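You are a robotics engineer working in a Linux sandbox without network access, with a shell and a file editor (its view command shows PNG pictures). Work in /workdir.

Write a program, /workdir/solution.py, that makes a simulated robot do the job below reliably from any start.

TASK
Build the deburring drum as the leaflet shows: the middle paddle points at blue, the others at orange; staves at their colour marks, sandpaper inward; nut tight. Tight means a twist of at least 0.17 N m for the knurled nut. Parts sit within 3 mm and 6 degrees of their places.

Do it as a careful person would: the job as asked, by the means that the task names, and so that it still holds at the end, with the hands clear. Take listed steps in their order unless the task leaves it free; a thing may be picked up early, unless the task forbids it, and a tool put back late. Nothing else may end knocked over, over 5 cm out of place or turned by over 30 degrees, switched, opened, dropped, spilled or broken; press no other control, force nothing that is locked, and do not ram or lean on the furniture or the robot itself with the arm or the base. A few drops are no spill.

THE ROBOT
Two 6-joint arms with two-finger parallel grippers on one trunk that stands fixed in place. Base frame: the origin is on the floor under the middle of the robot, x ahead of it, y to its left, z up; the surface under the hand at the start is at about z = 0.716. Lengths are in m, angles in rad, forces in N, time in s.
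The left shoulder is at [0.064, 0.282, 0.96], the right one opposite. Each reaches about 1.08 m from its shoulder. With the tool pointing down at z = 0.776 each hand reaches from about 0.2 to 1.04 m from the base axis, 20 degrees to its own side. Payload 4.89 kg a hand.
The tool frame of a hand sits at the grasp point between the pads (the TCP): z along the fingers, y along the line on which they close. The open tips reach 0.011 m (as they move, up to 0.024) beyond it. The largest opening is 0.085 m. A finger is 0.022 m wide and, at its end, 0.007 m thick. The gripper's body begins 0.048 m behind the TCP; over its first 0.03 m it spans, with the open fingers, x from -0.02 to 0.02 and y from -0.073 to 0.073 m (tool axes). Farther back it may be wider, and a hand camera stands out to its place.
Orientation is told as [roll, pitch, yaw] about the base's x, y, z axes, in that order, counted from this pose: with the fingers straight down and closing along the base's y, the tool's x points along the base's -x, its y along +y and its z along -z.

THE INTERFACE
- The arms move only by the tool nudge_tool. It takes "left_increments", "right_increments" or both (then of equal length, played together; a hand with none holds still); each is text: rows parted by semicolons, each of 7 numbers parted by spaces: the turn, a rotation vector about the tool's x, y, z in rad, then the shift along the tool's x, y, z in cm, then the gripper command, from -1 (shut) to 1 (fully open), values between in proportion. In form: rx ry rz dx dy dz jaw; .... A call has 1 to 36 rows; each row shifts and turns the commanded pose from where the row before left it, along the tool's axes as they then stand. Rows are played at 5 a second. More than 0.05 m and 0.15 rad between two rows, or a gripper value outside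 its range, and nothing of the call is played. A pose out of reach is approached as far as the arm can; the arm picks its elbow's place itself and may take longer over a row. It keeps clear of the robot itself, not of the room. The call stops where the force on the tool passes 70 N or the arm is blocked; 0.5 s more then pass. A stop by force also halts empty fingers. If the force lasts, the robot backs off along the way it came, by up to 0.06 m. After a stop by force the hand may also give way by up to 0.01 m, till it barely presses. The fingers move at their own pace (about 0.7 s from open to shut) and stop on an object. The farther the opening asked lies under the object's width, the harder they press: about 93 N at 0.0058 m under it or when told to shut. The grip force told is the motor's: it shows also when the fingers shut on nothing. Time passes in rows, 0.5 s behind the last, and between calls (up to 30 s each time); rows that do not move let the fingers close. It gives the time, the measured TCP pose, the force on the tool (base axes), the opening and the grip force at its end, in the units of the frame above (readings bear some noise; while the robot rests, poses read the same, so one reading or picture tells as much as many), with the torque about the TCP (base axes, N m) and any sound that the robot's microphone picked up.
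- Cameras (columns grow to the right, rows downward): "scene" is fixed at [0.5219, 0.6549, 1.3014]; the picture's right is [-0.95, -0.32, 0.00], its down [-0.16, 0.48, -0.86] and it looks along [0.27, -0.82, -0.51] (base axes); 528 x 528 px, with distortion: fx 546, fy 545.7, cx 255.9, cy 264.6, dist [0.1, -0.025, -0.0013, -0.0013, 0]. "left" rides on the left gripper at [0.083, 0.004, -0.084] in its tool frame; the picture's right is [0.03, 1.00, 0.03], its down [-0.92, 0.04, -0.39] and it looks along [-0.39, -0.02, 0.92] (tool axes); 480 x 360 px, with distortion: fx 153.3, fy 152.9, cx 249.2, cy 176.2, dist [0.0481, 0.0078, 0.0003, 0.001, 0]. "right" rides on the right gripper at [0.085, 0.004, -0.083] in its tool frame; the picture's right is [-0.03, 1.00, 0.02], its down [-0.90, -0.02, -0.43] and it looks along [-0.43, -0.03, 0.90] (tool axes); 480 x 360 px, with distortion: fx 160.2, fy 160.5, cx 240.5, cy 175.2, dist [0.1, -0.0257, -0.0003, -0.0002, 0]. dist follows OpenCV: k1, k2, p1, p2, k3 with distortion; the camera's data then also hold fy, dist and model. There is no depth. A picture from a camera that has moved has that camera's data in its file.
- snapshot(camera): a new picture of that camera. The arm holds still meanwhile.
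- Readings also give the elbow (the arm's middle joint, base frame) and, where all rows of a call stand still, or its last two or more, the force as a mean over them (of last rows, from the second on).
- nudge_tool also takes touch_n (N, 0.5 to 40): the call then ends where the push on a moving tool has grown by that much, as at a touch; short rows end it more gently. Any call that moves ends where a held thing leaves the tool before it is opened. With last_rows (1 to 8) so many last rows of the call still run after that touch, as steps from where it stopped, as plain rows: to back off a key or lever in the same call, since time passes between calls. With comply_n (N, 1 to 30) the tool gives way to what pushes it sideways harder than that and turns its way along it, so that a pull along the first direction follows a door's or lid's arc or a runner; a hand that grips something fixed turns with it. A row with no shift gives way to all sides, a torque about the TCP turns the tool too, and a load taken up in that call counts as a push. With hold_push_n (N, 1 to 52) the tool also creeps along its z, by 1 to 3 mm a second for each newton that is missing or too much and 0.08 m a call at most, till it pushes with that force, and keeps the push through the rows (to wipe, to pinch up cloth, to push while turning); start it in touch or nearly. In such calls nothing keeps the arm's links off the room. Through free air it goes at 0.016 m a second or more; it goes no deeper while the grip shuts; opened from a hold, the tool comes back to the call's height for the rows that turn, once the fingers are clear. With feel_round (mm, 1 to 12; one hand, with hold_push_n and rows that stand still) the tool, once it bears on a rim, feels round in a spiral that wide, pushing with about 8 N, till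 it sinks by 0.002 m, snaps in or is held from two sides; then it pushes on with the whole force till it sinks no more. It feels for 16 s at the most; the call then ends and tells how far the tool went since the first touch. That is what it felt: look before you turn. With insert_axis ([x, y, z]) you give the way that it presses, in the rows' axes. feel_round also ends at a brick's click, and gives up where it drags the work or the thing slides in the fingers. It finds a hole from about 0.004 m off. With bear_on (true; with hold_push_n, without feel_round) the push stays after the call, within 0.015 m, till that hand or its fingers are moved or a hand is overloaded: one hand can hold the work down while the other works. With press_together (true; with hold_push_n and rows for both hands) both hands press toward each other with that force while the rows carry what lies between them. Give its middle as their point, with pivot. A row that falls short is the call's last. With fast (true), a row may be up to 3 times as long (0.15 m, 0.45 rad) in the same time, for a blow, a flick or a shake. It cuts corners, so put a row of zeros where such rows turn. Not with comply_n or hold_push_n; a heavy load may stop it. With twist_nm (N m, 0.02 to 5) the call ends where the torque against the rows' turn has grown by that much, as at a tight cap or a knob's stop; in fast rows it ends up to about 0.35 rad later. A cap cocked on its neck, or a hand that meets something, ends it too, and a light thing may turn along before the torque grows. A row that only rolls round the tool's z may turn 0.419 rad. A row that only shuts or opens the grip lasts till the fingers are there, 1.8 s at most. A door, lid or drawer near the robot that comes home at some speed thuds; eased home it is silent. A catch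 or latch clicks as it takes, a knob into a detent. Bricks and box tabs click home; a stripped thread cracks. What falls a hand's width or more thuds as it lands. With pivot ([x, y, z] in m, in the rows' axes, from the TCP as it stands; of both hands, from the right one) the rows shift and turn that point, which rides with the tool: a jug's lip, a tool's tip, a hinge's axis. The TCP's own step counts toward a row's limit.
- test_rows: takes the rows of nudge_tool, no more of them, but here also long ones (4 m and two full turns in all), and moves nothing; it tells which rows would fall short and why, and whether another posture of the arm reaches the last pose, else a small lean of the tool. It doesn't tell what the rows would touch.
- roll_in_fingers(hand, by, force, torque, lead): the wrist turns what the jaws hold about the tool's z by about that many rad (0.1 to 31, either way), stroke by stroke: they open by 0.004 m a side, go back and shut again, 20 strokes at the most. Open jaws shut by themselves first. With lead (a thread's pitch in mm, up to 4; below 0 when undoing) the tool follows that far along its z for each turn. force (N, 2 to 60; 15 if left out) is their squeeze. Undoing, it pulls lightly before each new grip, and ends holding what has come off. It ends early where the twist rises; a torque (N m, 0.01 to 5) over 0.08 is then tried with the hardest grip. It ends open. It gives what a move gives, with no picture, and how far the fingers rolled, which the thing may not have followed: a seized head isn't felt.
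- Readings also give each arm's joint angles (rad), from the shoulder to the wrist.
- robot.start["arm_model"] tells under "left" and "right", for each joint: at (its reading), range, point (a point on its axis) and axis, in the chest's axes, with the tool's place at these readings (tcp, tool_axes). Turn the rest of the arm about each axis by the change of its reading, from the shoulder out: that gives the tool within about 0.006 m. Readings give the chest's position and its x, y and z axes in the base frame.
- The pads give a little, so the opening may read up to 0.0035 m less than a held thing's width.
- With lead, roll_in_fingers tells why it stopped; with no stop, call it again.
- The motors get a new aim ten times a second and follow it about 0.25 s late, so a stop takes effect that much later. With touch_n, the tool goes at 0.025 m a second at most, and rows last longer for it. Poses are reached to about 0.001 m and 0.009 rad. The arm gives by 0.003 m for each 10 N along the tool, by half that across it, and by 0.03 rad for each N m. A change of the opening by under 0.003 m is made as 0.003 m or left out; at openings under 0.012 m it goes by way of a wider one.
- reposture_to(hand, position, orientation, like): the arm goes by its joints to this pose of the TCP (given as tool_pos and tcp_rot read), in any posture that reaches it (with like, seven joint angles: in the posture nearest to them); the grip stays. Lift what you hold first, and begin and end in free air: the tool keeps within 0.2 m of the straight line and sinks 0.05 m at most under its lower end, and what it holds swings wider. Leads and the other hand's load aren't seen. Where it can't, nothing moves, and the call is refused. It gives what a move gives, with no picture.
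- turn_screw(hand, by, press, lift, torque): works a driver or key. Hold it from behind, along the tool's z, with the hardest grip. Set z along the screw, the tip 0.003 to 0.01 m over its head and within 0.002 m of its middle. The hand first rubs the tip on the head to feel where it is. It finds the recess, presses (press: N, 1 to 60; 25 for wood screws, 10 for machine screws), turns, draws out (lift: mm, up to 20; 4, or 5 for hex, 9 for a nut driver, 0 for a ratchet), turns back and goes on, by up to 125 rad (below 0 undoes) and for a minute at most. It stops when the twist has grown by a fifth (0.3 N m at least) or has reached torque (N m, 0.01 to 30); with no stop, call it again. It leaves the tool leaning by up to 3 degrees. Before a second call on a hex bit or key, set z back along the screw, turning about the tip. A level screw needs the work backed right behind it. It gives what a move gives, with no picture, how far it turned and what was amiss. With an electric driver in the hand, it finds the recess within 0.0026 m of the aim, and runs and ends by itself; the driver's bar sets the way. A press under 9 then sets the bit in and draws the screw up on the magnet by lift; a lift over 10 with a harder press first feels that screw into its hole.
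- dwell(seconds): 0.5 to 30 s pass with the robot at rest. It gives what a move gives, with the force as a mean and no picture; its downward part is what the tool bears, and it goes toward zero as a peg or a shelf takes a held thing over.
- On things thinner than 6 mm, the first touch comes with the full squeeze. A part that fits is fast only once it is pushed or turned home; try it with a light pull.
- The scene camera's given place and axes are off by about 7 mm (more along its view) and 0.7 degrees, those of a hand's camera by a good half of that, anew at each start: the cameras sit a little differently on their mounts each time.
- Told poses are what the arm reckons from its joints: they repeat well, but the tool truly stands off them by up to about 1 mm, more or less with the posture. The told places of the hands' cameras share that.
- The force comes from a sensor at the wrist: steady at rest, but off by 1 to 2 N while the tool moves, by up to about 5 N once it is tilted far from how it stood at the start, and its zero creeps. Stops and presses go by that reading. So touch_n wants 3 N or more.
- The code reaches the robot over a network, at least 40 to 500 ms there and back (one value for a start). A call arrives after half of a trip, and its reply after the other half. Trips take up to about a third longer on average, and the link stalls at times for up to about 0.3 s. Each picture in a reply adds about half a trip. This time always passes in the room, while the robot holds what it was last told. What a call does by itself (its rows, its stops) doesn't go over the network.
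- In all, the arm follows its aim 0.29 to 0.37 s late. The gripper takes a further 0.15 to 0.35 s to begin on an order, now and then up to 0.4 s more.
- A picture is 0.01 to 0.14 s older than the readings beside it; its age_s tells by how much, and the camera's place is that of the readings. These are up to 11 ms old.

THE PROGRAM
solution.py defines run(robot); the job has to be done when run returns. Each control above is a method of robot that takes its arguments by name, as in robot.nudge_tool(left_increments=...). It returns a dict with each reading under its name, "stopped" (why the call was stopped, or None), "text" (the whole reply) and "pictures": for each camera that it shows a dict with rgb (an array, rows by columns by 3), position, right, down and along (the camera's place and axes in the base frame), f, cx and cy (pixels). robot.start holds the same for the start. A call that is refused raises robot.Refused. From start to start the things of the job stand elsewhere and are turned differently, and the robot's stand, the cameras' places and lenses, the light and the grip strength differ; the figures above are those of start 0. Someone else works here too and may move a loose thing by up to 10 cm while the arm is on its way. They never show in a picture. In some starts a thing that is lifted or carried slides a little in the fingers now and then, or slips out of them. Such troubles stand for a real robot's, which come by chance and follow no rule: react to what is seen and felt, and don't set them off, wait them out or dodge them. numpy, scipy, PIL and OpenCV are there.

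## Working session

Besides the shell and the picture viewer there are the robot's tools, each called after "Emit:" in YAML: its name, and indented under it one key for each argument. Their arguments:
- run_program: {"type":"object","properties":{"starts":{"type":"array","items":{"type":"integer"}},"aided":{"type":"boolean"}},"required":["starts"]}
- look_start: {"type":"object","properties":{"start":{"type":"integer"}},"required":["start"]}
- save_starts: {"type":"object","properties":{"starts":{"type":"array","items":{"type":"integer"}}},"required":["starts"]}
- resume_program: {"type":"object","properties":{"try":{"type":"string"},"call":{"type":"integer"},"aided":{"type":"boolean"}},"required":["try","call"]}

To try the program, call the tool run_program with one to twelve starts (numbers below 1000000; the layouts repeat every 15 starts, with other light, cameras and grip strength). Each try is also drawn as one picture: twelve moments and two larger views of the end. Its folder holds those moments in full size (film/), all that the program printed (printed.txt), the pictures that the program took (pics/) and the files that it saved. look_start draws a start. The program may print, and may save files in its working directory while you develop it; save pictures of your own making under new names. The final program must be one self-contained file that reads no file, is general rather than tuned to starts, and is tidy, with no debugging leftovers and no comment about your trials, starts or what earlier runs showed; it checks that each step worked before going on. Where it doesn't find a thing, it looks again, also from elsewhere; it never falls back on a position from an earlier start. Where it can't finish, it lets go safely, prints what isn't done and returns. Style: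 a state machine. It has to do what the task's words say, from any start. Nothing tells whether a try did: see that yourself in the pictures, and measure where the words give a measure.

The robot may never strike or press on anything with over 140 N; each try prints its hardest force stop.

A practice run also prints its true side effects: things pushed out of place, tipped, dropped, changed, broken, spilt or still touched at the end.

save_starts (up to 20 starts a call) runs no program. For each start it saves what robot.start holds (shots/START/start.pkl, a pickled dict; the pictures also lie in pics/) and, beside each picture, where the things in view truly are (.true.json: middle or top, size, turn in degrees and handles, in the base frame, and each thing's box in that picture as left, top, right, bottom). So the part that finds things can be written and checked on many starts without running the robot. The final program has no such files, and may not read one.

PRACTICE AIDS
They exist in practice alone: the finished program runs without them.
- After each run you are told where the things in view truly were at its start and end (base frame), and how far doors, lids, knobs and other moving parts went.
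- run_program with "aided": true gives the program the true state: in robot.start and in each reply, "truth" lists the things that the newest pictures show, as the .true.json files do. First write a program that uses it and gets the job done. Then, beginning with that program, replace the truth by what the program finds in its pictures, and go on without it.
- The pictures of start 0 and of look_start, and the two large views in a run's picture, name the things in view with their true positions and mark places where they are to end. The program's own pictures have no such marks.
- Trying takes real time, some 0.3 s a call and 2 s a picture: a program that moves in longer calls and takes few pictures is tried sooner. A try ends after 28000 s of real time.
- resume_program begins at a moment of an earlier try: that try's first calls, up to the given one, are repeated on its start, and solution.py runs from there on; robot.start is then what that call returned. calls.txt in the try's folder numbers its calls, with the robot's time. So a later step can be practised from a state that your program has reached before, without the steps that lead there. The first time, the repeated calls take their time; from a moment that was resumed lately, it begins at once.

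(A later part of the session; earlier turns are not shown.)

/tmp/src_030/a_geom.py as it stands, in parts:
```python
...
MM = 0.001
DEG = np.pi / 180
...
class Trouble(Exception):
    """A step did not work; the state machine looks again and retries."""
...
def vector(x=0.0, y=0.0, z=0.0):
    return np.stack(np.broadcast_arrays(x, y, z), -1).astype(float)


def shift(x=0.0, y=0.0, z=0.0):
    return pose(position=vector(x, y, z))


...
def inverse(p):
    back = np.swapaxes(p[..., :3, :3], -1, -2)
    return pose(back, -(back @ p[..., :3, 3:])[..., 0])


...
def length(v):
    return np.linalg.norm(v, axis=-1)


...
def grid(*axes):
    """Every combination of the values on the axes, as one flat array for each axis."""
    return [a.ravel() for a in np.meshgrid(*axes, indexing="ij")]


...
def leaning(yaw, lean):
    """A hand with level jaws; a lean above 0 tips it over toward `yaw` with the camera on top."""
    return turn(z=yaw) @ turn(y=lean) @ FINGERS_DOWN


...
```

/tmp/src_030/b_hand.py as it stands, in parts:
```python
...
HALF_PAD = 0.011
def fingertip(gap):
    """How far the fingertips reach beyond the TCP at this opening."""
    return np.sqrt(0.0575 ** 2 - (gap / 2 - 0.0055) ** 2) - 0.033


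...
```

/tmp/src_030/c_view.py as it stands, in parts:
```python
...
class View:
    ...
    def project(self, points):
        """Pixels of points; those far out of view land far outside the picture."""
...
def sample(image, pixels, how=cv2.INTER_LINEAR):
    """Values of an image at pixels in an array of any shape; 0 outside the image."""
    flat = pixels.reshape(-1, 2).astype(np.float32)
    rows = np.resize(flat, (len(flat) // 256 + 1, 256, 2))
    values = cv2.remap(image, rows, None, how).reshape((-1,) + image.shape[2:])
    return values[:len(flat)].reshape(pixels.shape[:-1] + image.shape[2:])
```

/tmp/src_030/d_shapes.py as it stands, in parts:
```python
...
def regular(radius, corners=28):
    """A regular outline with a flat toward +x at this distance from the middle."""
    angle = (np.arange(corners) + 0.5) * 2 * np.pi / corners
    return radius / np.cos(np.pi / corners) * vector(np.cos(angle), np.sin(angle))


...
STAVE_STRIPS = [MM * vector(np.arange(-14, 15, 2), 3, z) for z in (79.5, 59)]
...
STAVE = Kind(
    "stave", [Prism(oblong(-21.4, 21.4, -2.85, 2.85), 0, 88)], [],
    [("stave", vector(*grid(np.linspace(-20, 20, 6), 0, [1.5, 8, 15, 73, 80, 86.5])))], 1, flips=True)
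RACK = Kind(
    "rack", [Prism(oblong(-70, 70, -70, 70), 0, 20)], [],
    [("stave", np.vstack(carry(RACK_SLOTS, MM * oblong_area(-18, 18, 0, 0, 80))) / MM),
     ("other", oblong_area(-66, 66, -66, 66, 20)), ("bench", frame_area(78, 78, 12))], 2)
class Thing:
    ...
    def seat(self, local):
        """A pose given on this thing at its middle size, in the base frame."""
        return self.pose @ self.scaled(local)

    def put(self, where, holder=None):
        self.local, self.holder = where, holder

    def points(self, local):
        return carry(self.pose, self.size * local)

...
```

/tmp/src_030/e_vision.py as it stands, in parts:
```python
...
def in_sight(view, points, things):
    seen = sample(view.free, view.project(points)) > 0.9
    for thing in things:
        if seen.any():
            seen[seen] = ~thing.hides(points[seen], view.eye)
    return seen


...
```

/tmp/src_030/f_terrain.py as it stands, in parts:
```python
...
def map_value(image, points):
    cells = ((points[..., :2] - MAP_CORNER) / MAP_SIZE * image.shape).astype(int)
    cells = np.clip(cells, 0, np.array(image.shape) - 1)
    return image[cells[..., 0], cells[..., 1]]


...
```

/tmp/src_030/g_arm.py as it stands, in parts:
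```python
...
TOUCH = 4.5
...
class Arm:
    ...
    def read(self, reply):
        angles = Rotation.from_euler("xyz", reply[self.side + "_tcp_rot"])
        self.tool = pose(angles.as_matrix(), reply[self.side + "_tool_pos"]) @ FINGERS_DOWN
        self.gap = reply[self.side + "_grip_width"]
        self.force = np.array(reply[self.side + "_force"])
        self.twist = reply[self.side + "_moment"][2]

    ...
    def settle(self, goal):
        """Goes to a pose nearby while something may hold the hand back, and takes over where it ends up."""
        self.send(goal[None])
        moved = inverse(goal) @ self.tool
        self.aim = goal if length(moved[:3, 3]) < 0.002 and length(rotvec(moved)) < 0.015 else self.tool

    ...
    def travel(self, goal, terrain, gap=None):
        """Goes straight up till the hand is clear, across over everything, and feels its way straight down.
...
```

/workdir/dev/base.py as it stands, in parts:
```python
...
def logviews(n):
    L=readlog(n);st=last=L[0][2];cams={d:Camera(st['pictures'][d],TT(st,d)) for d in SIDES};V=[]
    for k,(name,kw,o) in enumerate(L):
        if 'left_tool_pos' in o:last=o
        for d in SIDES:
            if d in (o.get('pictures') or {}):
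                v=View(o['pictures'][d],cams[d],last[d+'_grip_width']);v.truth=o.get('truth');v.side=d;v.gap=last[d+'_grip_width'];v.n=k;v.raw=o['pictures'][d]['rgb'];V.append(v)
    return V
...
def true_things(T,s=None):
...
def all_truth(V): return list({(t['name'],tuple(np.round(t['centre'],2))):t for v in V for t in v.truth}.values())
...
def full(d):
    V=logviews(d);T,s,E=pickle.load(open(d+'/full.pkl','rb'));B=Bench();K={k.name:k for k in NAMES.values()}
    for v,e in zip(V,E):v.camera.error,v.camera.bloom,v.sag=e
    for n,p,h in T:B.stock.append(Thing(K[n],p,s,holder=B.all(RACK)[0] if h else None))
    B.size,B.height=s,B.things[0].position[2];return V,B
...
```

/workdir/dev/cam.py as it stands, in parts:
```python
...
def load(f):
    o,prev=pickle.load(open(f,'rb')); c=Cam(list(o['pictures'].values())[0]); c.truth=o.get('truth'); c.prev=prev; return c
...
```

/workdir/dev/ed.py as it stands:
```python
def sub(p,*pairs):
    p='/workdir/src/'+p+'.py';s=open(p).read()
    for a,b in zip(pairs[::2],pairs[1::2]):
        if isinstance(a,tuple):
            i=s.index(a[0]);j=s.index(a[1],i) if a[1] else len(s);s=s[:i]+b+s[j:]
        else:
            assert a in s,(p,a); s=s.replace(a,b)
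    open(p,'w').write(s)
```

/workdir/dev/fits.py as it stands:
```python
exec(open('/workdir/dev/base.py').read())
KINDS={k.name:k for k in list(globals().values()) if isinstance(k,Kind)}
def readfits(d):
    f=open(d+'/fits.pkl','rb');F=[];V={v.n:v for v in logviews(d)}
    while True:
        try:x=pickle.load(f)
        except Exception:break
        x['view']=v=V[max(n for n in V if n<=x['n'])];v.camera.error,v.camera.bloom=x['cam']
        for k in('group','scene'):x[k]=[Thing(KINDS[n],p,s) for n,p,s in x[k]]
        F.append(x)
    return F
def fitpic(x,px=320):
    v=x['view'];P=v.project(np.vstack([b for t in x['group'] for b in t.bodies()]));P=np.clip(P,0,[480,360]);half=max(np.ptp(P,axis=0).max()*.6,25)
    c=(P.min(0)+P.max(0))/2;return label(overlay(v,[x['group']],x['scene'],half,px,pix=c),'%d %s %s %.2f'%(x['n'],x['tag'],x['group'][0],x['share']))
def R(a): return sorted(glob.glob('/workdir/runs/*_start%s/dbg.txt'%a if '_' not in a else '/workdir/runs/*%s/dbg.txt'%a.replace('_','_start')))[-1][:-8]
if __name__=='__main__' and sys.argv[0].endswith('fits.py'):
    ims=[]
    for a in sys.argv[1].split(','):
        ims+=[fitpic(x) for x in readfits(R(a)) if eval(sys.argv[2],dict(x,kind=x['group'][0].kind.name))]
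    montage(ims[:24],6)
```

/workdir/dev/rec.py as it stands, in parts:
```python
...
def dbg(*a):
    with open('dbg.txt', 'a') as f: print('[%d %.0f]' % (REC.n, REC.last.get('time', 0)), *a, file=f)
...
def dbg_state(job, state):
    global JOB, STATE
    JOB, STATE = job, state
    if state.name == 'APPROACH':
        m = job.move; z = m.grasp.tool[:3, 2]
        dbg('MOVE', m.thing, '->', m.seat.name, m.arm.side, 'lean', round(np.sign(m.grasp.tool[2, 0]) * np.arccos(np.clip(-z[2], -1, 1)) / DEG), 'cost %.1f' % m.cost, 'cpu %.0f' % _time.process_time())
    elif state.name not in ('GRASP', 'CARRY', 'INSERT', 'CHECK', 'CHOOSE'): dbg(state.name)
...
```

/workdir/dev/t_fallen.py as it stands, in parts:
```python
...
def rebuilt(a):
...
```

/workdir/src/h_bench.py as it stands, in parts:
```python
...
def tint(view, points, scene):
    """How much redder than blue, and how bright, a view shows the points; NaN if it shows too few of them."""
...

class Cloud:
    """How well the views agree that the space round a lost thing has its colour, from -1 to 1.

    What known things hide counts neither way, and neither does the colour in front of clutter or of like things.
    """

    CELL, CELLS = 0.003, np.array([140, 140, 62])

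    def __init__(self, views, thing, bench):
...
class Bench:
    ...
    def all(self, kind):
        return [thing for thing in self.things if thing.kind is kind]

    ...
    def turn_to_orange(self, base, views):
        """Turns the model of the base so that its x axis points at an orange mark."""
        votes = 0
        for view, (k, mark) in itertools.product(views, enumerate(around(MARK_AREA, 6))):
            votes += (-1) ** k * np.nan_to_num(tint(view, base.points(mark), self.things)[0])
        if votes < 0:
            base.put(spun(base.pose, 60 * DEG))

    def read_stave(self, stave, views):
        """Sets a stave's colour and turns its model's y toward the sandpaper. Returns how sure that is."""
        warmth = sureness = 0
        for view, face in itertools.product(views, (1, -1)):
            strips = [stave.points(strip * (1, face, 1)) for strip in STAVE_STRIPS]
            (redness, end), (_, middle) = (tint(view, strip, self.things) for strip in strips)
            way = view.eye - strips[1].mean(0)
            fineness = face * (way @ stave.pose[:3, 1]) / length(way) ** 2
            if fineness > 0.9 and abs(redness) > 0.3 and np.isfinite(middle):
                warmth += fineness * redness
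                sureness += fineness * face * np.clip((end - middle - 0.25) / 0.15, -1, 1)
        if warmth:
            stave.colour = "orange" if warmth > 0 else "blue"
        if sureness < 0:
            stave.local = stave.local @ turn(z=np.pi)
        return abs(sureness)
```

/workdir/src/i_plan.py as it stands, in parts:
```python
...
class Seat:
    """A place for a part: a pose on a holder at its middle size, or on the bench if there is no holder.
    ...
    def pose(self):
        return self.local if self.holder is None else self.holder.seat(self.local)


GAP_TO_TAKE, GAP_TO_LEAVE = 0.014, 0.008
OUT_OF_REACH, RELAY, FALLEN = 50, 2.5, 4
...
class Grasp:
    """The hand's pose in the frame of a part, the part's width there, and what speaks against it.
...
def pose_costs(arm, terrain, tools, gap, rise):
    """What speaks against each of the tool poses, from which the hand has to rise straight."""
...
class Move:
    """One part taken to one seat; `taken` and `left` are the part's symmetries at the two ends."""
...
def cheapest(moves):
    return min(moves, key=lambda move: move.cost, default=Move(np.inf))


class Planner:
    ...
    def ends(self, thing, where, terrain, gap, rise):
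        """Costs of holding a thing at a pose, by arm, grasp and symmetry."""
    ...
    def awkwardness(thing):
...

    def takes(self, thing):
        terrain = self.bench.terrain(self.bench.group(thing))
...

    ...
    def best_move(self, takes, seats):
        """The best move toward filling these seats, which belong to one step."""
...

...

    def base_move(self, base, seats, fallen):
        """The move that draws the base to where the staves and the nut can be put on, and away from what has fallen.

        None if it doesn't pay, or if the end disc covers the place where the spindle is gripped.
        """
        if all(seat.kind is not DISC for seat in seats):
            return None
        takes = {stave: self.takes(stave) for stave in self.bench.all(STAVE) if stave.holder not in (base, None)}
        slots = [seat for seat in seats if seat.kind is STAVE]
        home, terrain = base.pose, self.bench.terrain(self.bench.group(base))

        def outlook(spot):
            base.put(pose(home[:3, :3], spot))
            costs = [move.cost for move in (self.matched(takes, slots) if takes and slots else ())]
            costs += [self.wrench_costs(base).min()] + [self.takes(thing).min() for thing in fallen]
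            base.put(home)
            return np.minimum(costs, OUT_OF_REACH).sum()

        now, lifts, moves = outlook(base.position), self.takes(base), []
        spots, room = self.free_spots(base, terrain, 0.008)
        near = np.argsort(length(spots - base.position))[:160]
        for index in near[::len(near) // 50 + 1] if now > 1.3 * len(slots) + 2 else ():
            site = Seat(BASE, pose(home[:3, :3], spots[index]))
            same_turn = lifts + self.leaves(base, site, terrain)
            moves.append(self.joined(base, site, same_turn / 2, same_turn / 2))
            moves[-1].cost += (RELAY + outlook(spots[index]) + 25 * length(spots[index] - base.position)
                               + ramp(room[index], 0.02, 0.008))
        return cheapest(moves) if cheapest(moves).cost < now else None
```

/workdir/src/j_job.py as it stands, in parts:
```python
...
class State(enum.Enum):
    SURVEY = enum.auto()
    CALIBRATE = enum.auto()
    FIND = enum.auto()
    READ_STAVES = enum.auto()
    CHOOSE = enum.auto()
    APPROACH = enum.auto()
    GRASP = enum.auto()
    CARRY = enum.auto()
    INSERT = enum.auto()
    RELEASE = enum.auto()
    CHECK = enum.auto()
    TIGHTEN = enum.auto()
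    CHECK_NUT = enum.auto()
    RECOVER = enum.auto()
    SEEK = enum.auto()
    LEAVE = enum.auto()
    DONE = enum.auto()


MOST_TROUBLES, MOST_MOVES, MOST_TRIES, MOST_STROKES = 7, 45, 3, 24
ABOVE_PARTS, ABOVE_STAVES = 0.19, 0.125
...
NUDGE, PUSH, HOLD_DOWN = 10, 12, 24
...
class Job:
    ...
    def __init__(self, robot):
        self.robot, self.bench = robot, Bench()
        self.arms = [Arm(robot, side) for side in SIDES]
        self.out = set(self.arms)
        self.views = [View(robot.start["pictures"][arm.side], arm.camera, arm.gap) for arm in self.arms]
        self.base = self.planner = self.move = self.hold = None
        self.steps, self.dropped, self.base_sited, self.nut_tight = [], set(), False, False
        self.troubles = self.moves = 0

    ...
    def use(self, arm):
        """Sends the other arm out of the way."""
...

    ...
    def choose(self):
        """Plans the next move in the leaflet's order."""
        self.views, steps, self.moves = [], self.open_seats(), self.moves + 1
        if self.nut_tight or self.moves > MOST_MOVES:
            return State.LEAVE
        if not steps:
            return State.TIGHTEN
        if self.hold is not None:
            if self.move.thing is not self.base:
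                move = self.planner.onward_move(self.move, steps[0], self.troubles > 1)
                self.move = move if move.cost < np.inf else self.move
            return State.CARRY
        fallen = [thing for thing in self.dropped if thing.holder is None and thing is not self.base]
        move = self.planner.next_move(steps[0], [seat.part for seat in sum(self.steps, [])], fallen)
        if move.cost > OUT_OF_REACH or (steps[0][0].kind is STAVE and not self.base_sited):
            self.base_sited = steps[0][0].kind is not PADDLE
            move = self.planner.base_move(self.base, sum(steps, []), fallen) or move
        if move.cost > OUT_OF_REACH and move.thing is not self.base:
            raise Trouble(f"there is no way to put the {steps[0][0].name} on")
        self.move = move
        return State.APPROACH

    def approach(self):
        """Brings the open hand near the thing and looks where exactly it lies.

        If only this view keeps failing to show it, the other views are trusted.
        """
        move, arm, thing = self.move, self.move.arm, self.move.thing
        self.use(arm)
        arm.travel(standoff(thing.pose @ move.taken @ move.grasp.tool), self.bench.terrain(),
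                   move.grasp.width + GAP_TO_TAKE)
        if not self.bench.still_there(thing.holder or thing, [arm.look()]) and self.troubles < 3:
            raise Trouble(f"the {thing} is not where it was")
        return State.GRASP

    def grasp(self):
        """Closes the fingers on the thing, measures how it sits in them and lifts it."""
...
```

```bash
cd /workdir && export OMP_NUM_THREADS=1 OPENBLAS_NUM_THREADS=1 && cat > dev/t_read.py <<'E'
exec(open('/workdir/dev/fits.py').read())
def readings(d):
    F=[x for x in readfits(d) if x['tag']=='locate' and x['group'][0].kind is RACK and len(x['group'])==7]
    V=logviews(d);TR=[t for t in true_things(all_truth([x['view'] for x in F[:3]]),F[0]['group'][0].size) if t.kind is STAVE] if F else []
    for x in F:
        v=x['view'];things=x['group']+x['scene']
        for k,s in enumerate(x['group'][1:]):
            u=min(TR,key=lambda u:length(u.position-s.position),default=None)
            if u is None or length(u.position-s.position)>.006: continue
            for face in (1,-1):
                strips=[s.points(st*(1,face,1)) for st in STAVE_STRIPS]
                (r,e),(r2,m)=(tint(v,st,things) for st in strips)
                way=v.eye-strips[1].mean(0);fin=face*(way@s.pose[:3,1])/length(way)**2
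                if fin>0.5: yield x['n'],k,face*np.sign(s.pose[:3,1]@u.pose[:3,1]),fin,r,e-m,r-r2
if __name__=='__main__' and sys.argv[0].endswith('t_read.py'):
    for row in sorted(readings(R(sys.argv[1])),key=lambda r:r[1]): print('%d st%d face%+d fin %.1f red %.2f dark %.2f dred %.2f'%row)
E
python dev/t_read.py 032_107
```

```text
31 st0 face+1 fin 2.0 red 1.39 dark 0.67 dred 0.72
33 st0 face-1 fin 2.3 red 1.57 dark 0.01 dred 0.01
35 st0 face+1 fin 2.0 red 1.39 dark 0.67 dred 0.72
37 st0 face-1 fin 0.6 red 1.37 dark 0.21 dred 0.14
39 st0 face+1 fin 2.4 red 1.35 dark 0.66 dred 0.66
120 st0 face+1 fin 1.0 red nan dark nan dred nan
31 st1 face-1 fin 1.3 red -1.38 dark 0.13 dred -0.04
33 st1 face+1 fin 2.7 red -0.66 dark 0.23 dred -1.11
35 st1 face-1 fin 1.3 red -1.37 dark 0.14 dred -0.03
37 st1 face+1 fin 1.4 red -0.58 dark 0.21 dred -1.01
39 st1 face-1 fin 1.8 red -1.38 dark 0.13 dred -0.02
33 st2 face-1 fin 2.8 red -1.25 dark 0.04 dred 0.03
37 st2 face-1 fin 1.9 red -1.19 dark 0.02 dred -0.03
39 st2 face+1 fin 0.7 red -0.99 dark 0.49 dred -0.97
120 st2 face-1 fin 1.0 red nan dark nan dred nan
31 st3 face-1 fin 1.9 red 1.48 dark 0.07 dred -0.50
33 st3 face+1 fin 2.7 red 1.69 dark 0.73 dred 0.95
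35 st3 face-1 fin 1.9 red 1.49 dark 0.06 dred -0.50
39 st3 face-1 fin 2.0 red 1.41 dark 0.06 dred -0.46
120 st3 face-1 fin 1.1 red 1.52 dark 0.06 dred -0.32
31 st4 face-1 fin 1.2 red 1.56 dark 0.07 dred -0.35
33 st4 face+1 fin 3.1 red 2.88 dark 0.74 dred 1.58
35 st4 face-1 fin 1.2 red 1.56 dark 0.06 dred -0.35
37 st4 face+1 fin 1.1 red 1.97 dark 0.72 dred 0.71
39 st4 face-1 fin 1.4 red 1.52 dark 0.06 dred -0.39
33 st5 face-1 fin 3.0 red -0.49 dark 0.03 dred -0.04
37 st5 face-1 fin 1.5 red -0.67 dark 0.01 dred -0.03
39 st5 face+1 fin 0.5 red -1.02 dark 0.52 dred -1.00
120 st5 face-1 fin 1.2 red -0.50 dark 0.08 dred -0.14
```

```bash
cd /workdir && export OMP_NUM_THREADS=1 OPENBLAS_NUM_THREADS=1 && nproc && cat > dev/t_read2.py <<'E'
exec(open('/workdir/dev/t_read.py').read())
def tint(view, points, scene):
    seen = in_sight(view, points, scene)
    if seen.mean() < 0.5: return np.nan, np.nan
    red, _, blue = np.median(np.log(sample(view.rgb, view.project(points[seen])) + 8),0)
    return red-blue, np.array([red,blue,max(red,blue)])
def one(d):
    try: return [(d[-12:],*r[:5],*(r[5]*np.ones(3)),r[6]) for r in readings(d)]
    except Exception as e: return []
from multiprocessing import Pool
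D=[d[:-9] for d in sorted(glob.glob('/workdir/runs/*/fits.pkl'))]
with Pool(4) as p: rows=sum(p.map(one,D),[])
pickle.dump(rows,open('/tmp/readrows.pkl','wb'))
A=np.array([r[3:] for r in rows]);A=A[np.isfinite(A).all(1)]
face,fin,red,dr,db,dm,dred=A.T
own=np.where(red>0,dr,db)
for lo,hi in ((.5,.9),(.9,1.5),(1.5,99)):
  for name,c in (('orange',red>.3),('blue',red<-.3)):
    for f in (1,-1):
        m=c&(face==f)&(fin>lo)&(fin<=hi);q=[0,1,5,50,95,99,100]
        print(lo,name,f,m.sum(),'old',np.percentile(dm[m],q).round(2),'own',np.percentile(own[m],q).round(2))
print('weak colour',((abs(red)<.3)&(fin>.9)).sum(),len(A))
E
time python dev/t_read2.py
```

```text
1
0.5 orange 1 4 old [0.75 0.75 0.75 0.79 0.81 0.81 0.81] own [0.75 0.75 0.75 0.79 0.81 0.81 0.81]
0.5 orange -1 5 old [0.02 0.03 0.03 0.08 0.19 0.2  0.21] own [0.02 0.03 0.03 0.08 0.19 0.2  0.21]
0.5 blue 1 11 old [0.47 0.48 0.48 0.75 0.81 0.82 0.82] own [0.47 0.48 0.48 0.75 0.81 0.82 0.82]
0.5 blue -1 5 old [0.   0.   0.01 0.08 0.16 0.16 0.16] own [0.   0.   0.01 0.08 0.16 0.16 0.16]
0.9 orange 1 74 old [0.45 0.51 0.55 0.75 0.88 0.88 0.88] own [0.45 0.51 0.55 0.75 0.88 0.88 0.88]
0.9 orange -1 64 old [-0.13 -0.05  0.01  0.07  0.24  0.37  0.37] own [-0.01  0.    0.01  0.07  0.24  0.37  0.37]
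0.9 blue 1 49 old [0.21 0.31 0.49 0.64 0.82 0.92 1.  ] own [0.42 0.46 0.5  0.65 0.82 0.92 1.  ]
0.9 blue -1 76 old [-0.   -0.    0.01  0.08  0.17  0.38  0.39] own [-0.   -0.    0.01  0.08  0.17  0.38  0.39]
1.5 orange 1 92 old [0.47 0.48 0.66 0.75 0.88 0.92 0.94] own [0.47 0.48 0.66 0.75 0.88 0.92 0.94]
1.5 orange -1 73 old [-0.1  -0.05 -0.    0.07  0.2   0.31  0.35] own [-0.1  -0.05 -0.    0.07  0.2   0.31  0.35]
1.5 blue 1 98 old [0.23 0.49 0.56 0.69 0.8  0.86 0.87] own [0.5  0.51 0.59 0.7  0.8  0.86 0.9 ]
1.5 blue -1 94 old [-0.06 -0.05 -0.    0.05  0.16  0.2   0.24] own [-0.06 -0.05 -0.    0.05  0.16  0.2   0.24]
weak colour 0 645
real	0m25.827s
user	0m29.870s
sys	0m13.816s
```

```bash
cd /workdir && python - <<'E'
import pickle,numpy as np
np.set_printoptions(precision=2,suppress=True,linewidth=170)
rows=pickle.load(open('/tmp/readrows.pkl','rb'))
A=np.array([r[3:] for r in rows]);A=A[np.isfinite(A).all(1)]
face,fin,red,dr,db,dm,dred=A.T
own=np.where(red>0,dr,db);sat=np.sign(red)*dred
q=[0,1,5,50,95,99,100]
for name,c in (('orange',red>.3),('blue',red<-.3)):
    for f in (1,-1):
        m=c&(face==f)
        print(name,f,m.sum(),'sat',np.percentile(sat[m],q),'own+.5sat',np.percentile((own+.5*sat)[m],q),'own+sat',np.percentile((own+sat)[m],q))
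E
```

```text
orange 1 170 sat [0.15 0.41 0.58 0.95 1.83 2.21 2.27] own+.5sat [0.74 0.75 0.96 1.22 1.65 1.85 1.87] own+sat [1.02 1.03 1.21 1.69 2.56 2.95 3.  ]
orange -1 142 sat [-1.07 -0.95 -0.65  0.04  0.25  1.03  1.36] own+.5sat [-0.36 -0.27 -0.17  0.1   0.23  0.57  0.82] own+sat [-0.79 -0.71 -0.45  0.12  0.35  1.05  1.5 ]
blue 1 158 sat [0.6  0.64 0.75 1.14 1.4  1.44 1.54] own+.5sat [0.89 0.92 0.99 1.23 1.45 1.55 1.58] own+sat [1.28 1.32 1.38 1.79 2.11 2.2  2.29]
blue -1 175 sat [-0.21 -0.04 -0.01  0.06  0.2   0.57  1.13] own+.5sat [-0.09 -0.04  0.02  0.09  0.26  0.48  0.74] own+sat [-0.2  -0.04  0.02  0.12  0.35  0.71  1.3 ]
```

```bash
cd /workdir && cat src/b_hand.py src/f_terrain.py; sed -n 1,100p src/a_geom.py; cat dev/inject_drop.py dev/t_seek.py
```

```text
# ---------------------------------------------------------------- the hand

WIDEST = 0.085
HALF_PAD = 0.011


def fingertip(gap):
    """How far the fingertips reach beyond the TCP at this opening."""
    return np.sqrt(0.0575 ** 2 - (gap / 2 - 0.0055) ** 2) - 0.033


def loft(*sections):
    """The corners of a block through two sections (z, x from, x to, y from, y to), in mm."""
    return MM * np.array([[[(x, y, z) for y in ys] for x in (x0, x1)] for z, x0, x1, *ys in sections])


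def finger_blocks(gap):
    """Fingers, their links and the palm as blocks in the tool frame."""
    tip, half = fingertip(gap) / MM, gap / 2 / MM
    finger = [loft((tip, -11, 11, half, half + 7.5), (tip - 38, -11, 11, half, half + 13)),
              loft((tip - 35, -14, 14, half, half + 26), (-62, -14, 14, 25, 64 + half / 4)),
              loft((tip - 39, -19.5, 19.5, half, half + 14), (-62, -19.5, 19.5, 6, 22 + half / 3))]
    palm = loft((-48, -20, 20, -30, 30), (-78, -20, 20, -62, 62))
    return finger + [block * (1, -1, 1) for block in finger] + [palm]


def block_skin(block, spacing=0.007):
    """Points all over the surface of a block."""
    counts = [int(length(np.diff(block, axis=a)).max() / spacing) + 2 for a in range(3)]
    share = np.stack(grid(*(np.linspace(0, 1, n) for n in counts)))
    share = share[:, ((share == 0) | (share == 1)).any(0)]
    return np.einsum("in,jn,kn,ijkc->nc", *np.stack([1 - share, share], 1), block)


def hand_skin(gap, lens):
    """Points all over the hand and its camera, in the tool frame."""
    x, y, z = lens / MM
    blocks = finger_blocks(gap) + [
        loft((-78, -20, 20, -42, 42), (-102, -32, 32, -38, 38)),
        loft((-82, -58, -36, -20, 20), (-121, -58, -36, -20, 20)),
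        loft((z + 4, -12 + x, 17 + x, y - 16, y + 16), (z - 30, x - 10, x + 23, y - 16, y + 16)),
        loft((z - 10, x - 12, x, -4, 4), (-121, 30, 45, -4, 4))]
    angle, back = grid(np.arange(0, 360, 12) * DEG, np.arange(0.102, 0.24, 0.012))
    barrel = vector(0.04 * np.cos(angle), 0.04 * np.sin(angle), -back)
    return np.vstack([block_skin(block) for block in blocks] + [barrel])


# ----------------------------------------------------- what is in the way

MAP_CORNER = np.array([0.15, -0.96])
MAP_SIZE = np.array([1.2, 1.92])
CELL = 0.002


def map_points(cell):
    """The middles of the cells of a map of the work area, at height 0."""
    x, y = (MAP_CORNER[k] + (np.arange(round(MAP_SIZE[k] / cell)) + 0.5) * cell for k in (0, 1))
    return vector(x[:, None], y)


def map_value(image, points):
    cells = ((points[..., :2] - MAP_CORNER) / MAP_SIZE * image.shape).astype(int)
    cells = np.clip(cells, 0, np.array(image.shape) - 1)
    return image[cells[..., 0], cells[..., 1]]


def disk(cells):
    return cv2.getStructuringElement(cv2.MORPH_ELLIPSE, (2 * cells + 1,) * 2)


class Clutter:
    """An upper bound on the height of everything that is not a part of the drum.

    Space is free where some picture shows the bench top, or a known part, behind it.
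    """

    CELL = 0.006
    LEVELS = np.array([250, 220, 190, 160, 135, 110, 90, 70, 55, 40, 30, 20, 10, 0]) * MM

    def __init__(self, bench_height):
        self.ground = map_points(self.CELL) + bench_height * UP
        self.heights = np.full(self.ground.shape[:2], self.LEVELS[0], np.float32)
        self.bench = np.zeros(self.heights.shape, np.uint8)

    def carve(self, view, bodies):
        depth = 9 * np.float32(view.colours["bench"] > 0.5)
        depth = cv2.erode(depth, disk(1))
        known = np.zeros_like(depth)
        for corners in bodies:
            view.paint(known, corners, length(corners - view.eye).max() + 0.015)
        depth = np.maximum(depth, cv2.dilate(known, disk(5))) * view.free
        for level in self.LEVELS[::-1]:
            doubtful = self.heights > level + MM
            points = self.ground[doubtful] + level * UP
            clear = length(points - view.eye) < sample(depth, view.project(points), cv2.INTER_NEAREST)
            self.heights[doubtful] = np.where(clear, level, self.heights[doubtful])
        self.bench = cv2.morphologyEx(np.uint8(self.heights == 0), cv2.MORPH_OPEN, disk(2))

    def relief(self):
        """Heights above the bench top.

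        There is nothing between the robot and the bench, and the only tall things are leaflets that lean back.
        """
        rows = np.arange(len(self.bench))[:, None]
        last_free = np.maximum.accumulate(rows * self.bench, 0)
        heights = np.minimum(self.heights, 0.09 + 1.35 * self.CELL * (rows - last_free))
        return np.float32(np.where((last_free == 0) & (last_free[-1] > 0), 0, heights))


class Terrain:
    """Height maps of the bench.

    `parts` and `clutter` hold what stands on it; `easy` and `roomy` hold both, with a narrow and a wide margin.
    """

    def __init__(self, bench_height, clutter, bodies, floor):
        size = tuple(np.round(MAP_SIZE / CELL).astype(int)[::-1])
        others = cv2.resize(clutter.relief(), size, interpolation=cv2.INTER_NEAREST)
        parts = np.zeros_like(others)
        for corners in sorted(bodies, key=lambda corners: corners[:, 2].max()):
            cells = ((corners[:, :2] - MAP_CORNER) / CELL - 0.5)[:, ::-1]
            outline = cv2.convexHull(np.round(16 * cells).astype(np.int32))
            cv2.fillConvexPoly(parts, outline, float(corners[:, 2].max() - bench_height), shift=4)
        self.height, self.relief = bench_height, np.maximum(parts, others)
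        self.parts = bench_height + cv2.dilate(parts, disk(1)) + 0.0005
        self.clutter = bench_height + others
        self.easy = bench_height + cv2.dilate(self.relief + np.float32(0.01) * (parts > 0.14), disk(3))
        self.roomy = bench_height + np.maximum(cv2.dilate(self.relief, disk(8)) + 0.016, floor)


def lift_needed(heights, points):
    """How far each set of points has to rise to be above a height map."""
    return (map_value(heights, points) - points[..., 2]).max(-1)
"""Builds the deburring drum with two arms and their hand cameras.

Lengths are in metres unless a name says mm; a pose is a 4 x 4 matrix in the base frame.
"""
import copy
import dataclasses
import enum
import functools
import itertools

import cv2
import numpy as np
from scipy.ndimage import gaussian_filter
from scipy.optimize import linear_sum_assignment
from scipy.spatial.transform import Rotation, Slerp

MM = 0.001
DEG = np.pi / 180
UP = np.array([0.0, 0.0, 1.0])
SIDES = ("left", "right")


class Trouble(Exception):
    """A step did not work; the state machine looks again and retries."""


# ---------------------------------------------------------------- geometry

def pose(rotation=np.eye(3), position=(0, 0, 0)):
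    rotation, position = np.asarray(rotation, float), np.asarray(position, float)
    out = np.zeros(np.broadcast_shapes(rotation.shape[:-2], position.shape[:-1]) + (4, 4))
    out[..., :3, :3], out[..., :3, 3], out[..., 3, 3] = rotation, position, 1
    return out


def vector(x=0.0, y=0.0, z=0.0):
    return np.stack(np.broadcast_arrays(x, y, z), -1).astype(float)


def shift(x=0.0, y=0.0, z=0.0):
    return pose(position=vector(x, y, z))


def turn(x=0.0, y=0.0, z=0.0):
    """The pose that turns by this rotation vector."""
    v = vector(x, y, z)
    return pose(Rotation.from_rotvec(v.reshape(-1, 3)).as_matrix().reshape(v.shape[:-1] + (3, 3)))


def inverse(p):
    back = np.swapaxes(p[..., :3, :3], -1, -2)
    return pose(back, -(back @ p[..., :3, 3:])[..., 0])


def spun(p, yaw):
    """A pose turned about the upright through its origin."""
    return shift(*p[:3, 3]) @ turn(z=yaw) @ pose(p[:3, :3])


def carry(p, points):
    """Points given in the frame of pose p, in the frame that p is given in."""
    return points @ np.swapaxes(p[..., :3, :3], -1, -2) + p[..., None, :3, 3]


def rotvec(p):
    return Rotation.from_matrix(p[..., :3, :3]).as_rotvec()


def length(v):
    return np.linalg.norm(v, axis=-1)


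def unit(v):
    return v / np.maximum(length(v), 1e-12)[..., None]


def dot(a, b):
    return (a * b).sum(-1)


def wrap(angle, period=2 * np.pi):
    return (angle + period / 2) % period - period / 2


def yaw_of(p):
    return np.arctan2(p[..., 1, 0], p[..., 0, 0])


def grid(*axes):
    """Every combination of the values on the axes, as one flat array for each axis."""
    return [a.ravel() for a in np.meshgrid(*axes, indexing="ij")]


FINGERS_DOWN = turn(y=np.pi)


def leaning(yaw, lean):
    """A hand with level jaws; a lean above 0 tips it over toward `yaw` with the camera on top."""
    return turn(z=yaw) @ turn(y=lean) @ FINGERS_DOWN


# ---- dev-only: lets parts fall on purpose to exercise the recovery
_follow, _rng, _done = Arm.follow, None, set()
MOST_TROUBLES = 4
_P = {PADDLE: .5, STAVE: 0, BASE: .7, DISC: .8, BEARING: .8, PULLEY: .8, NUT: .9}
def _inject(self, legs, **o):
    global _rng
    if _rng is None:
        _rng = np.random.default_rng(_zlib.crc32(REC.start['pictures']['left']['rgb'].tobytes())); _rng.random()
    t = JOB.move and JOB.move.thing
    if STATE is State.CARRY and t not in _done:
        _done.add(t)
        if _P[t.kind] and _rng.random() < _P[t.kind]:
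            rows = np.concatenate(legs); n = len(rows); k = _rng.integers(5, n + 4); rows = rows[np.minimum(np.arange(k), n - 1)]
            while len(rows) > 36: self.play(rows[:30]); rows = rows[30:]
            self.jaws = np.r_[np.zeros(len(rows) - 4), np.full(4, max(self.gap + 0.006, 0.013))]; self.send(rows); self.jaws = 0; self.aim = self.tool
            raise Trouble('injected %s %d/%d' % (t, k, n))
    return _follow(self, legs, **o)
Arm.follow = _inject
exec(open('/workdir/dev/fits.py').read().split("if __name__")[0])
import resource
def seeks(d):
    f=open(d+'/seeks.pkl','rb');V=logviews(d)
    while True:
        try:x=pickle.load(f)
        except Exception:return
        B=Bench();B.height,B.size=x['height'],x['size'];B.clutter=Clutter(B.height);B.clutter.heights,B.clutter.bench=x['clutter']
        un=lambda p:Thing(KINDS[p[0]],p[1],p[2],p[3]);t=un(x['thing']);B.stock=[un(p) for p in x['scene']]+[t];B.missing=[t]
        W=[[v for v in V if v.n<=x['n'] and np.allclose(v.told,p)][-1] for p in x['views']]
        for v in W:v.camera.error,v.camera.bloom=x['cams'][v.side]
        known=np.array([o.middle for o in B.things if o.kind is t.kind]+[(9,9,9)])
        T=[u for u in all_truth(W) if NAMES.get(u['name']) is t.kind]
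        u=max(T,key=lambda u:length(known-u['centre']).min()) if T else None
        yield x['n'],B,t,W,u
if sys.argv[0].endswith('t_seek.py'):
    ims=[];verbose='-v' in sys.argv
    if verbose: dbg=print
    for a in sys.argv[1].split(','):
        a,*ns=a.split(':')
        for n,B,t,W,u in seeks(R(a)):
            if ns and str(n) not in ns: continue
            t0=time.time();p0=t.middle;sh=B.search_fallen(t,W);dt=time.time()-t0
            side=B.read_stave(t,W) if t.kind is STAVE else 0
            print(a,n,t,'share %.2f side %.1f'%(sh,side),'err',((t.middle-u['centre']+(t.kind is PADDLE)*.008*vector(np.cos((u['yaw']+90)*DEG),np.sin((u['yaw']+90)*DEG)))/MM).round(1),'tilt',round(np.arccos(np.clip(t.pose[2,2],-1,1))/DEG),u['tilt'],'from',((np.array(u['centre'])-p0)/MM).round(),'%.1fs'%dt)
            ims+=[label(overlay(v,[[t]],B.things,45,240,centre=np.array(u['centre'])),'%s %d %.2f'%(a,n,sh)) for v in W]
    montage(ims[:48],8);print(resource.getrusage(0).ru_maxrss//1000,'MB')
```

```bash
cd /workdir && python dev/story.py 24 25 26 27 | grep -v "drum is built" | grep "|" | cut -c1-420; grep -c "NOTE askew" runs/0[23]*/dbg.txt | grep -v ":0" | tr '\n' ' '; grep -h -B1 "NOTE askew" runs/0[23]*/dbg.txt | grep seated | cut -c1-130
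```

```text
    inj@72 | CARRY: injected paddle 6/32
    inj@57 | CARRY: injected paddle 12/13
    inj@91 | AttributeError: 'Kind' object has no attribut
    inj@60 | AttributeError: 'Kind' object has no attribut
    inj@40 | AttributeError: 'Kind' object has no attribut
    inj@111 | AttributeError: 'Kind' object has no attribut
    inj@96 | AttributeError: 'Kind' object has no attribut
    inj@55 | CARRY: injected paddle 13/25
    inj@107 | AttributeError: 'Kind' object has no attribut
    inj@76 | AttributeError: 'Kind' object has no attribut
    inj@99 | AttributeError: 'Kind' object has no attribut
    inj@60 | AttributeError: 'Kind' object has no attribut
025_35: paL35 BAL15c9 stL38 !(left hand): held thing left tool@113 f.92/t90 f.81/t90 stL46 stL38 !there is no way to put orange stave on@167 | Not done: the orange stave is not on; the blu
    inj@274 f.84/t90 f.87/t90 !there is no way to put blue stave on@296 | Not done: the blue stave is not on; the end d
    inj@57 f.78/t180/e16 f.88/t180/e17 paL35 BAR15c10 !there is no way to put upper paddle on@115 | Not done: the upper paddle is not on; the ora
    inj@162 f.90/t4 f.94/t4 f.85/t4 !dropped orange stave is nowhere to be se@192 f.91/t4 f.66/t4/e5 f.91/t4 !dropped orange stave is nowhere to be se@220 f.89/t4 f.91/t4 f.88/t4 !dropped orange stave is nowhere to be se@248 | Not done: the orange stave is not on; the ora
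    inj@197 f.64/t86/e3 f.80/t86 STL115c18 STL45c8 stR30 !there is no way to put orange stave on@270 f.88/t90 f.87/t90 !there is no way to put orange stave on@290 | Not done: the orange stave is not on; the blu
    inj@166 f.72/t0/e999 f.73/t0/e999 PAR-122c5 f.81/t0/e999 f.87/t0/e999 PAR-122c5 f.73/t0/e999 f.79/t0/e999 PAR-122c5 f.80/t0/e999 f.85/t0/e999 PAR-122c6 f.81/t180/e16 f.86/t180/e16 PAR-122c5 f.81/t180/e16 f.86/t180/e16 PAR-122c6 f.80/t0/e999 f.87/t0/e999 PAR-122c5 f.81/t180/e16 f.83/t180/e16 PAR-122c14 f.78/t180/e17 f.84/t180/e16 PAR-122c5 f.78/t180/e15 f.82/t180/e15 PAR-122c6 f.80/t0/e999 f.84/t0/e999 PAR-122c5 f
    inj@465 f.90/t90 f.87/t90 BAR0c8 !fingers met something above base@491 BAR0c8 !fingers met something above base@498 BAR0c8 !fingers met something above base@505 | Not done: the nut is not on; the nut is not t
    inj@266 f.36/t180/e27 f.73/t180/e14 diR-30 !fingers did not close on end disc@293 diR-30 !fingers did not close on end disc@303 diR-30 !fingers did not close on end disc@313 | Not done: the end disc is not on; the bearing
runs/022_start40/dbg.txt:1 runs/022_start41/dbg.txt:1 runs/022_start45/dbg.txt:1 runs/023_start50/dbg.txt:1 runs/023_start52/dbg.txt:1 runs/025_start53/dbg.txt:1 runs/032_start101/dbg.txt:1 runs/032_start107/dbg.txt:1 [320 927]   seated pulley 0.89 [-0.5 0.2 0.2 -0.0 0.0 3.7] ERR [-0.4 -0.0 1.2 -0.5]
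[315 817]   seated nut 0.49 [-0.2 0.3 4.5 0.0 0.0 0.0] ERR [-0.5 0.1 4.0 0.0]
[66 186]   seated paddle 0.69 [-0.3 -0.1 0.1 0.0 -0.0 -4.1] ERR [-0.6 -0.1 0.4 0.4]
[85 238]   seated paddle 0.54 [-0.3 -0.4 7.2 0.0 -0.0 -4.4] ERR [-0.3 -1.2 7.0 0.3]
[345 899]   seated nut 0.47 [-0.4 -0.1 5.5 -0.0 0.0 0.0] ERR [-0.1 -0.0 -0.2 0.0]
[116 331]   seated paddle 0.73 [0.2 -0.3 1.9 -0.0 -0.0 -4.2] ERR [0.7 0.5 2.0 0.2]
[88 244]   seated paddle 0.50 [0.3 -0.2 8.2 0.0 0.0 -0.0] ERR [-0.1 0.1 8.0 -0.5]
[97 284]   seated paddle 0.48 [0.0 -0.4 8.7 0.0 0.0 0.4] ERR [0.5 -0.1 8.2 0.2]
```

```bash
cd /workdir && export OMP_NUM_THREADS=1 OPENBLAS_NUM_THREADS=1 && grep -l "no way to put the .* stave" runs/0[23]*/dbg.txt; grep -l "left the tool\|slipped out" runs/0[123]*/dbg.txt | tr '\n' ' '; python dev/t_fallen.py $(grep -l "no way to put the .* stave" runs/02[5-9]*/dbg.txt | sed 's/runs\///; s/start//; s/\/dbg.txt//' | paste -sd,)
```

```text
runs/025_start35/dbg.txt
runs/026_start57/dbg.txt
runs/026_start62/dbg.txt
runs/022_start44/dbg.txt runs/022_start46/dbg.txt runs/023_start35/dbg.txt runs/023_start53/dbg.txt runs/025_start35/dbg.txt runs/025_start52/dbg.txt runs/025_start53/dbg.txt runs/026_start56/dbg.txt runs/026_start64/dbg.txt runs/027_start60/dbg.txt runs/028_start72/dbg.txt 025_35 orange stave [0.768 0.235 0.714] z-axis [ 0.449  0.893 -0.   ] takes [4.684 4.6  ] move 8.2  2.2s
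026_57 blue stave [0.912 0.196 0.729] z-axis [-0.186  0.982  0.03 ] takes [inf inf] move inf blue stave 2.8s
026_62 orange stave [0.917 0.034 0.723] z-axis [ 1.    -0.021  0.   ] takes [inf inf] move inf orange stave 2.5s
```

View /workdir/v/a.png

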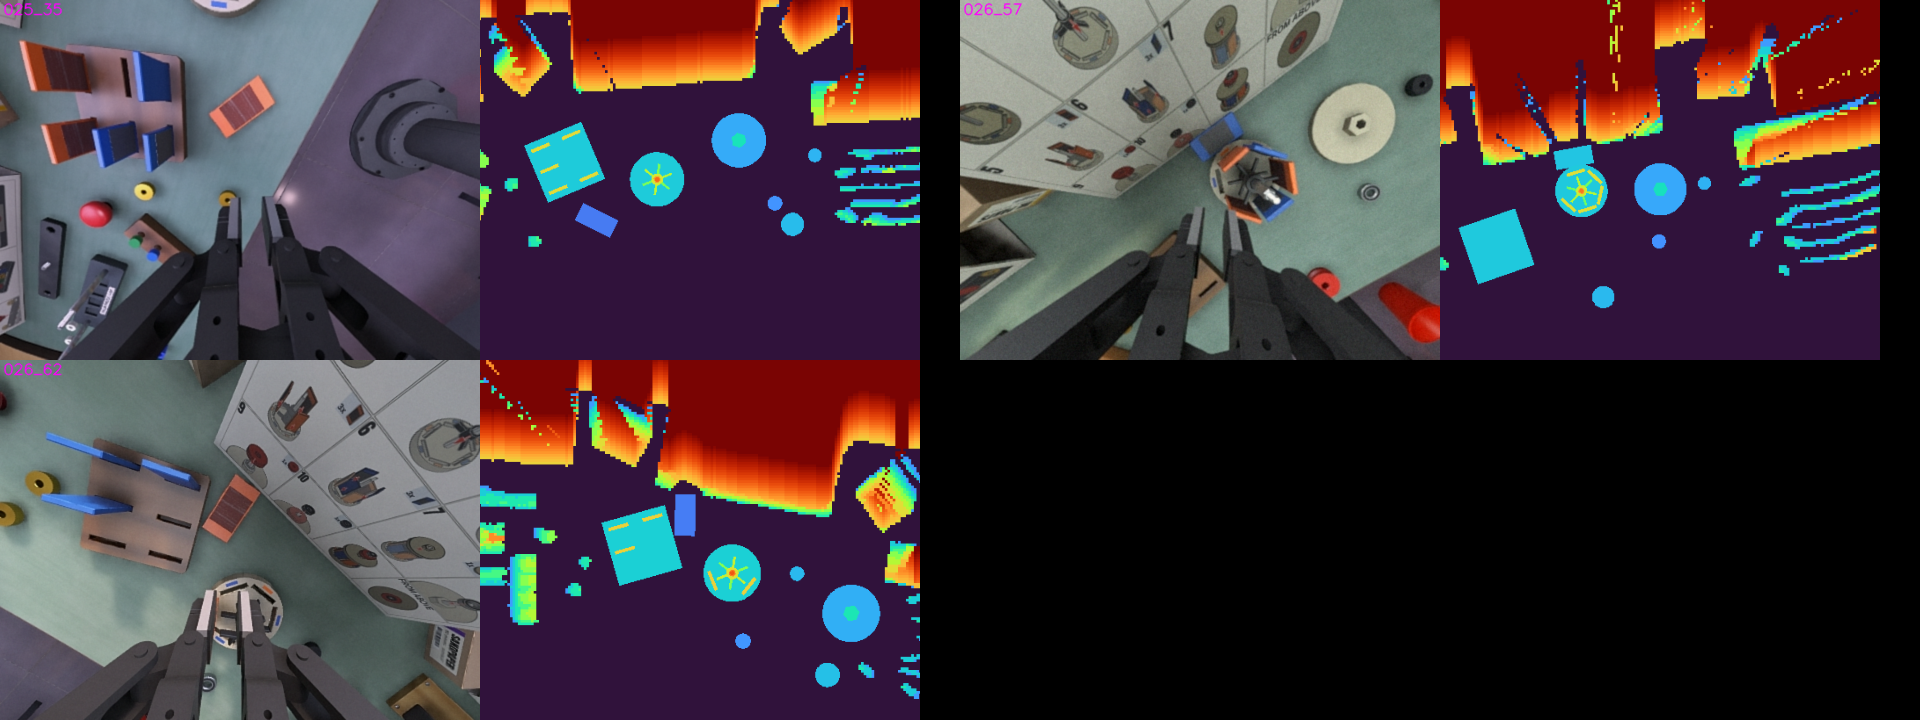

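```bash
cd /workdir && export OMP_NUM_THREADS=1 OPENBLAS_NUM_THREADS=1 && rm -rf /tmp/src_031 && cp -r src /tmp/src_031 && python - <<'E'
exec(open('/workdir/dev/ed.py').read())
sub('h_bench',
('def tint(','class Cloud'),'''def tint(view, points, scene):
    """The logarithms of the red and the blue that a view shows at the points; NaN if it shows too few of them."""
    seen = in_sight(view, points, scene)
    if seen.mean() < 0.5:
        return np.full(2, np.nan)
    return np.median(np.log(sample(view.rgb, view.project(points[seen])) + 8), 0)[::2]


''',
'np.nan_to_num(tint(view, base.points(mark), self.things)[0])','np.nan_to_num(tint(view, base.points(mark), self.things) @ (1, -1))',
('    def read_stave','        if warmth:'),'''    def read_stave(self, stave, views):
        """Sets a stave's colour and turns its model's y toward the sandpaper. Returns how sure that is.

        The sandpaper makes the middle of its face darker and duller than the ends.
        """
        warmth = sureness = 0
        for view, face in itertools.product(views, (1, -1)):
            strips = [stave.points(strip * (1, face, 1)) for strip in STAVE_STRIPS]
            end, middle = (tint(view, strip, self.things) for strip in strips)
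            redness, way = end[0] - end[1], view.eye - strips[1].mean(0)
            dullness = (end - middle) @ ((1.5, -0.5) if redness > 0 else (-0.5, 1.5))
            fineness = face * (way @ stave.pose[:3, 1]) / length(way) ** 2
            if fineness > 0.65 and abs(redness) > 0.3 and np.isfinite(dullness):
                warmth += fineness * redness
                sureness += fineness * face * np.clip((dullness - 0.6) / 0.3, -1, 1)
''')
sub('i_plan',
'    def base_move(self','''    def drag_move(self, stave):
        """The move that slides a lying stave, under the shut fingertips, to where it can be gripped."""
        terrain, face = self.bench.terrain([stave]), np.sign(stave.pose[2, 1]) * STAVE.corners[:, 1].max()
        slides = shift(*np.vstack([regular(far, 16) for far in (0.025, 0.05, 0.08, 0.11, 0.15)]).T)
        patch = stave.points(vector(*grid(MM * np.linspace(-17, 17, 6), face, MM * np.linspace(4, 84, 11))))
        swept = patch + np.linspace(0, slides[:, None, :3, 3], 16)
        caught = (map_value(terrain.relief, swept) > swept[..., 2] - terrain.height).sum(-1)
        yaw, lean, along = grid(np.arange(0, 360, 30) * DEG, np.array([0, 20, -20, 40]) * DEG, MM * np.r_[44, 20, 68])
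        tools = (shift(*stave.points(vector(0, face, along)).T) @ leaning(yaw, lean)
                 @ shift(np.sign(lean) * HALF_PAD, 0, -fingertip(0)))
        moves = []
        for arm in self.arms if abs(stave.pose[2, 1]) > 0.75 else ():
            starts = pose_costs(arm, terrain, tools, 0, 0.03) + lean ** 2 + 20 * abs(along - STAVE.height / 2)
            best = np.argsort(starts)[:24]
            for slide in slides[caught.max(0) == caught[0]]:
                costs = starts[best] + np.max([pose_costs(arm, terrain, shift(*step) @ tools[best], 0, 0.03)
                                               for step in np.linspace(0, slide[:3, 3], 6)[1:]], 0)
                regrip = self.ends(stave, slide @ stave.pose, terrain, GAP_TO_TAKE + 0.008, 0.05)
                cost = costs.min() + (regrip + self.awkwardness(stave)).min() + 5 * length(slide[:3, 3])
                touch = Grasp(inverse(stave.pose) @ tools[best[costs.argmin()]], 0, 0, ())
                moves.append(Move(cost, arm, stave, Seat(STAVE, slide @ stave.pose), touch))
        return cheapest(moves)

    def base_move(self''')
sub('j_job',
'    APPROACH = enum.auto()\n','    DRAG = enum.auto()\n    APPROACH = enum.auto()\n',
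'self.troubles = self.moves = 0','self.troubles = self.moves = self.drags = 0',
'''        if move.cost > OUT_OF_REACH or (steps''','''        if move.cost > OUT_OF_REACH and steps[0][0].kind is STAVE and self.drags < MOST_DRAGS:
            drag = cheapest(self.planner.drag_move(thing) for thing in fallen if thing.kind is STAVE)
            if drag.cost < OUT_OF_REACH:
                self.move, self.drags = drag, self.drags + 1
                return State.DRAG
        if move.cost > OUT_OF_REACH or (steps''',
'MOST_TROUBLES, MOST_MOVES, MOST_TRIES, MOST_STROKES = 7, 45, 3, 24','MOST_TROUBLES, MOST_MOVES, MOST_TRIES, MOST_DRAGS, MOST_STROKES = 7, 45, 3, 4, 24',
'    def approach(self):','''    def drag(self):
        """Slides a fallen stave into the open, to be looked for anew there."""
        move, arm, stave = self.move, self.move.arm, self.move.thing
        start, way = stave.pose @ move.grasp.tool, move.seat.pose[:3, 3] - stave.position
        self.use(arm)
        arm.travel(shift(z=0.015) @ start, self.bench.terrain(), 0)
        self.bench.missing.append(stave)
        if not arm.slide(shift(z=-0.008) @ start, 0.0015, touch_n=TOUCH):
            raise Trouble(f"the fingers did not touch the {stave}")
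        arm.settle(shift(z=-0.0015) @ arm.aim)
        arm.slide(shift(*way) @ arm.aim, 0.004, touch_n=PUSH)
        dbg("NOTE dragged", way / MM, (arm.tool - start)[:3, 3] / MM, arm.force)  #DBG
        stave.put(shift(*(arm.tool - start)[:2, 3]) @ stave.pose)
        return State.SEEK

    def approach(self):''')
E
cat > dev/t_drag.py <<'E'
exec(open('/workdir/dev/t_fallen.py').read())
for a in sys.argv[1].split(','):
    B,t,W,P,seats=rebuilt(a);t0=time.time();m=P.drag_move(t)
    print(a,t.middle,t.pose[2,:3],'cost %.1f'%m.cost,m.arm and (m.arm.side,m.seat.pose[:3,3]-t.position,(t.pose@m.grasp.tool)[:3,2]),'%.1fs'%(time.time()-t0))
    if m.arm:
        t.put(m.seat.pose);print('   then',P.best_move({t:P.takes(t)},seats).cost)
E
python dev/t_drag.py 025_35,026_57,026_62
```

```text
025_35 [0.768 0.235 0.714] [ 0.  1. -0.] cost 4.7 ('left', array([-0.014,  0.021,  0.   ]), array([-0., -0., -1.])) 7.2s
   then 8.2102386774284
026_57 [0.912 0.196 0.729] [-0.272  0.962  0.03 ] cost inf ('left', array([-0.005,  0.025,  0.   ]), array([ 0.,  0., -1.])) 0.3s
   then inf
026_62 [0.917 0.034 0.723] [-0.  1.  0.] cost 5.9 ('right', array([-0.005, -0.025,  0.   ]), array([ 0.321,  0.557, -0.766])) 1.6s
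   then 8.354749979195944
```

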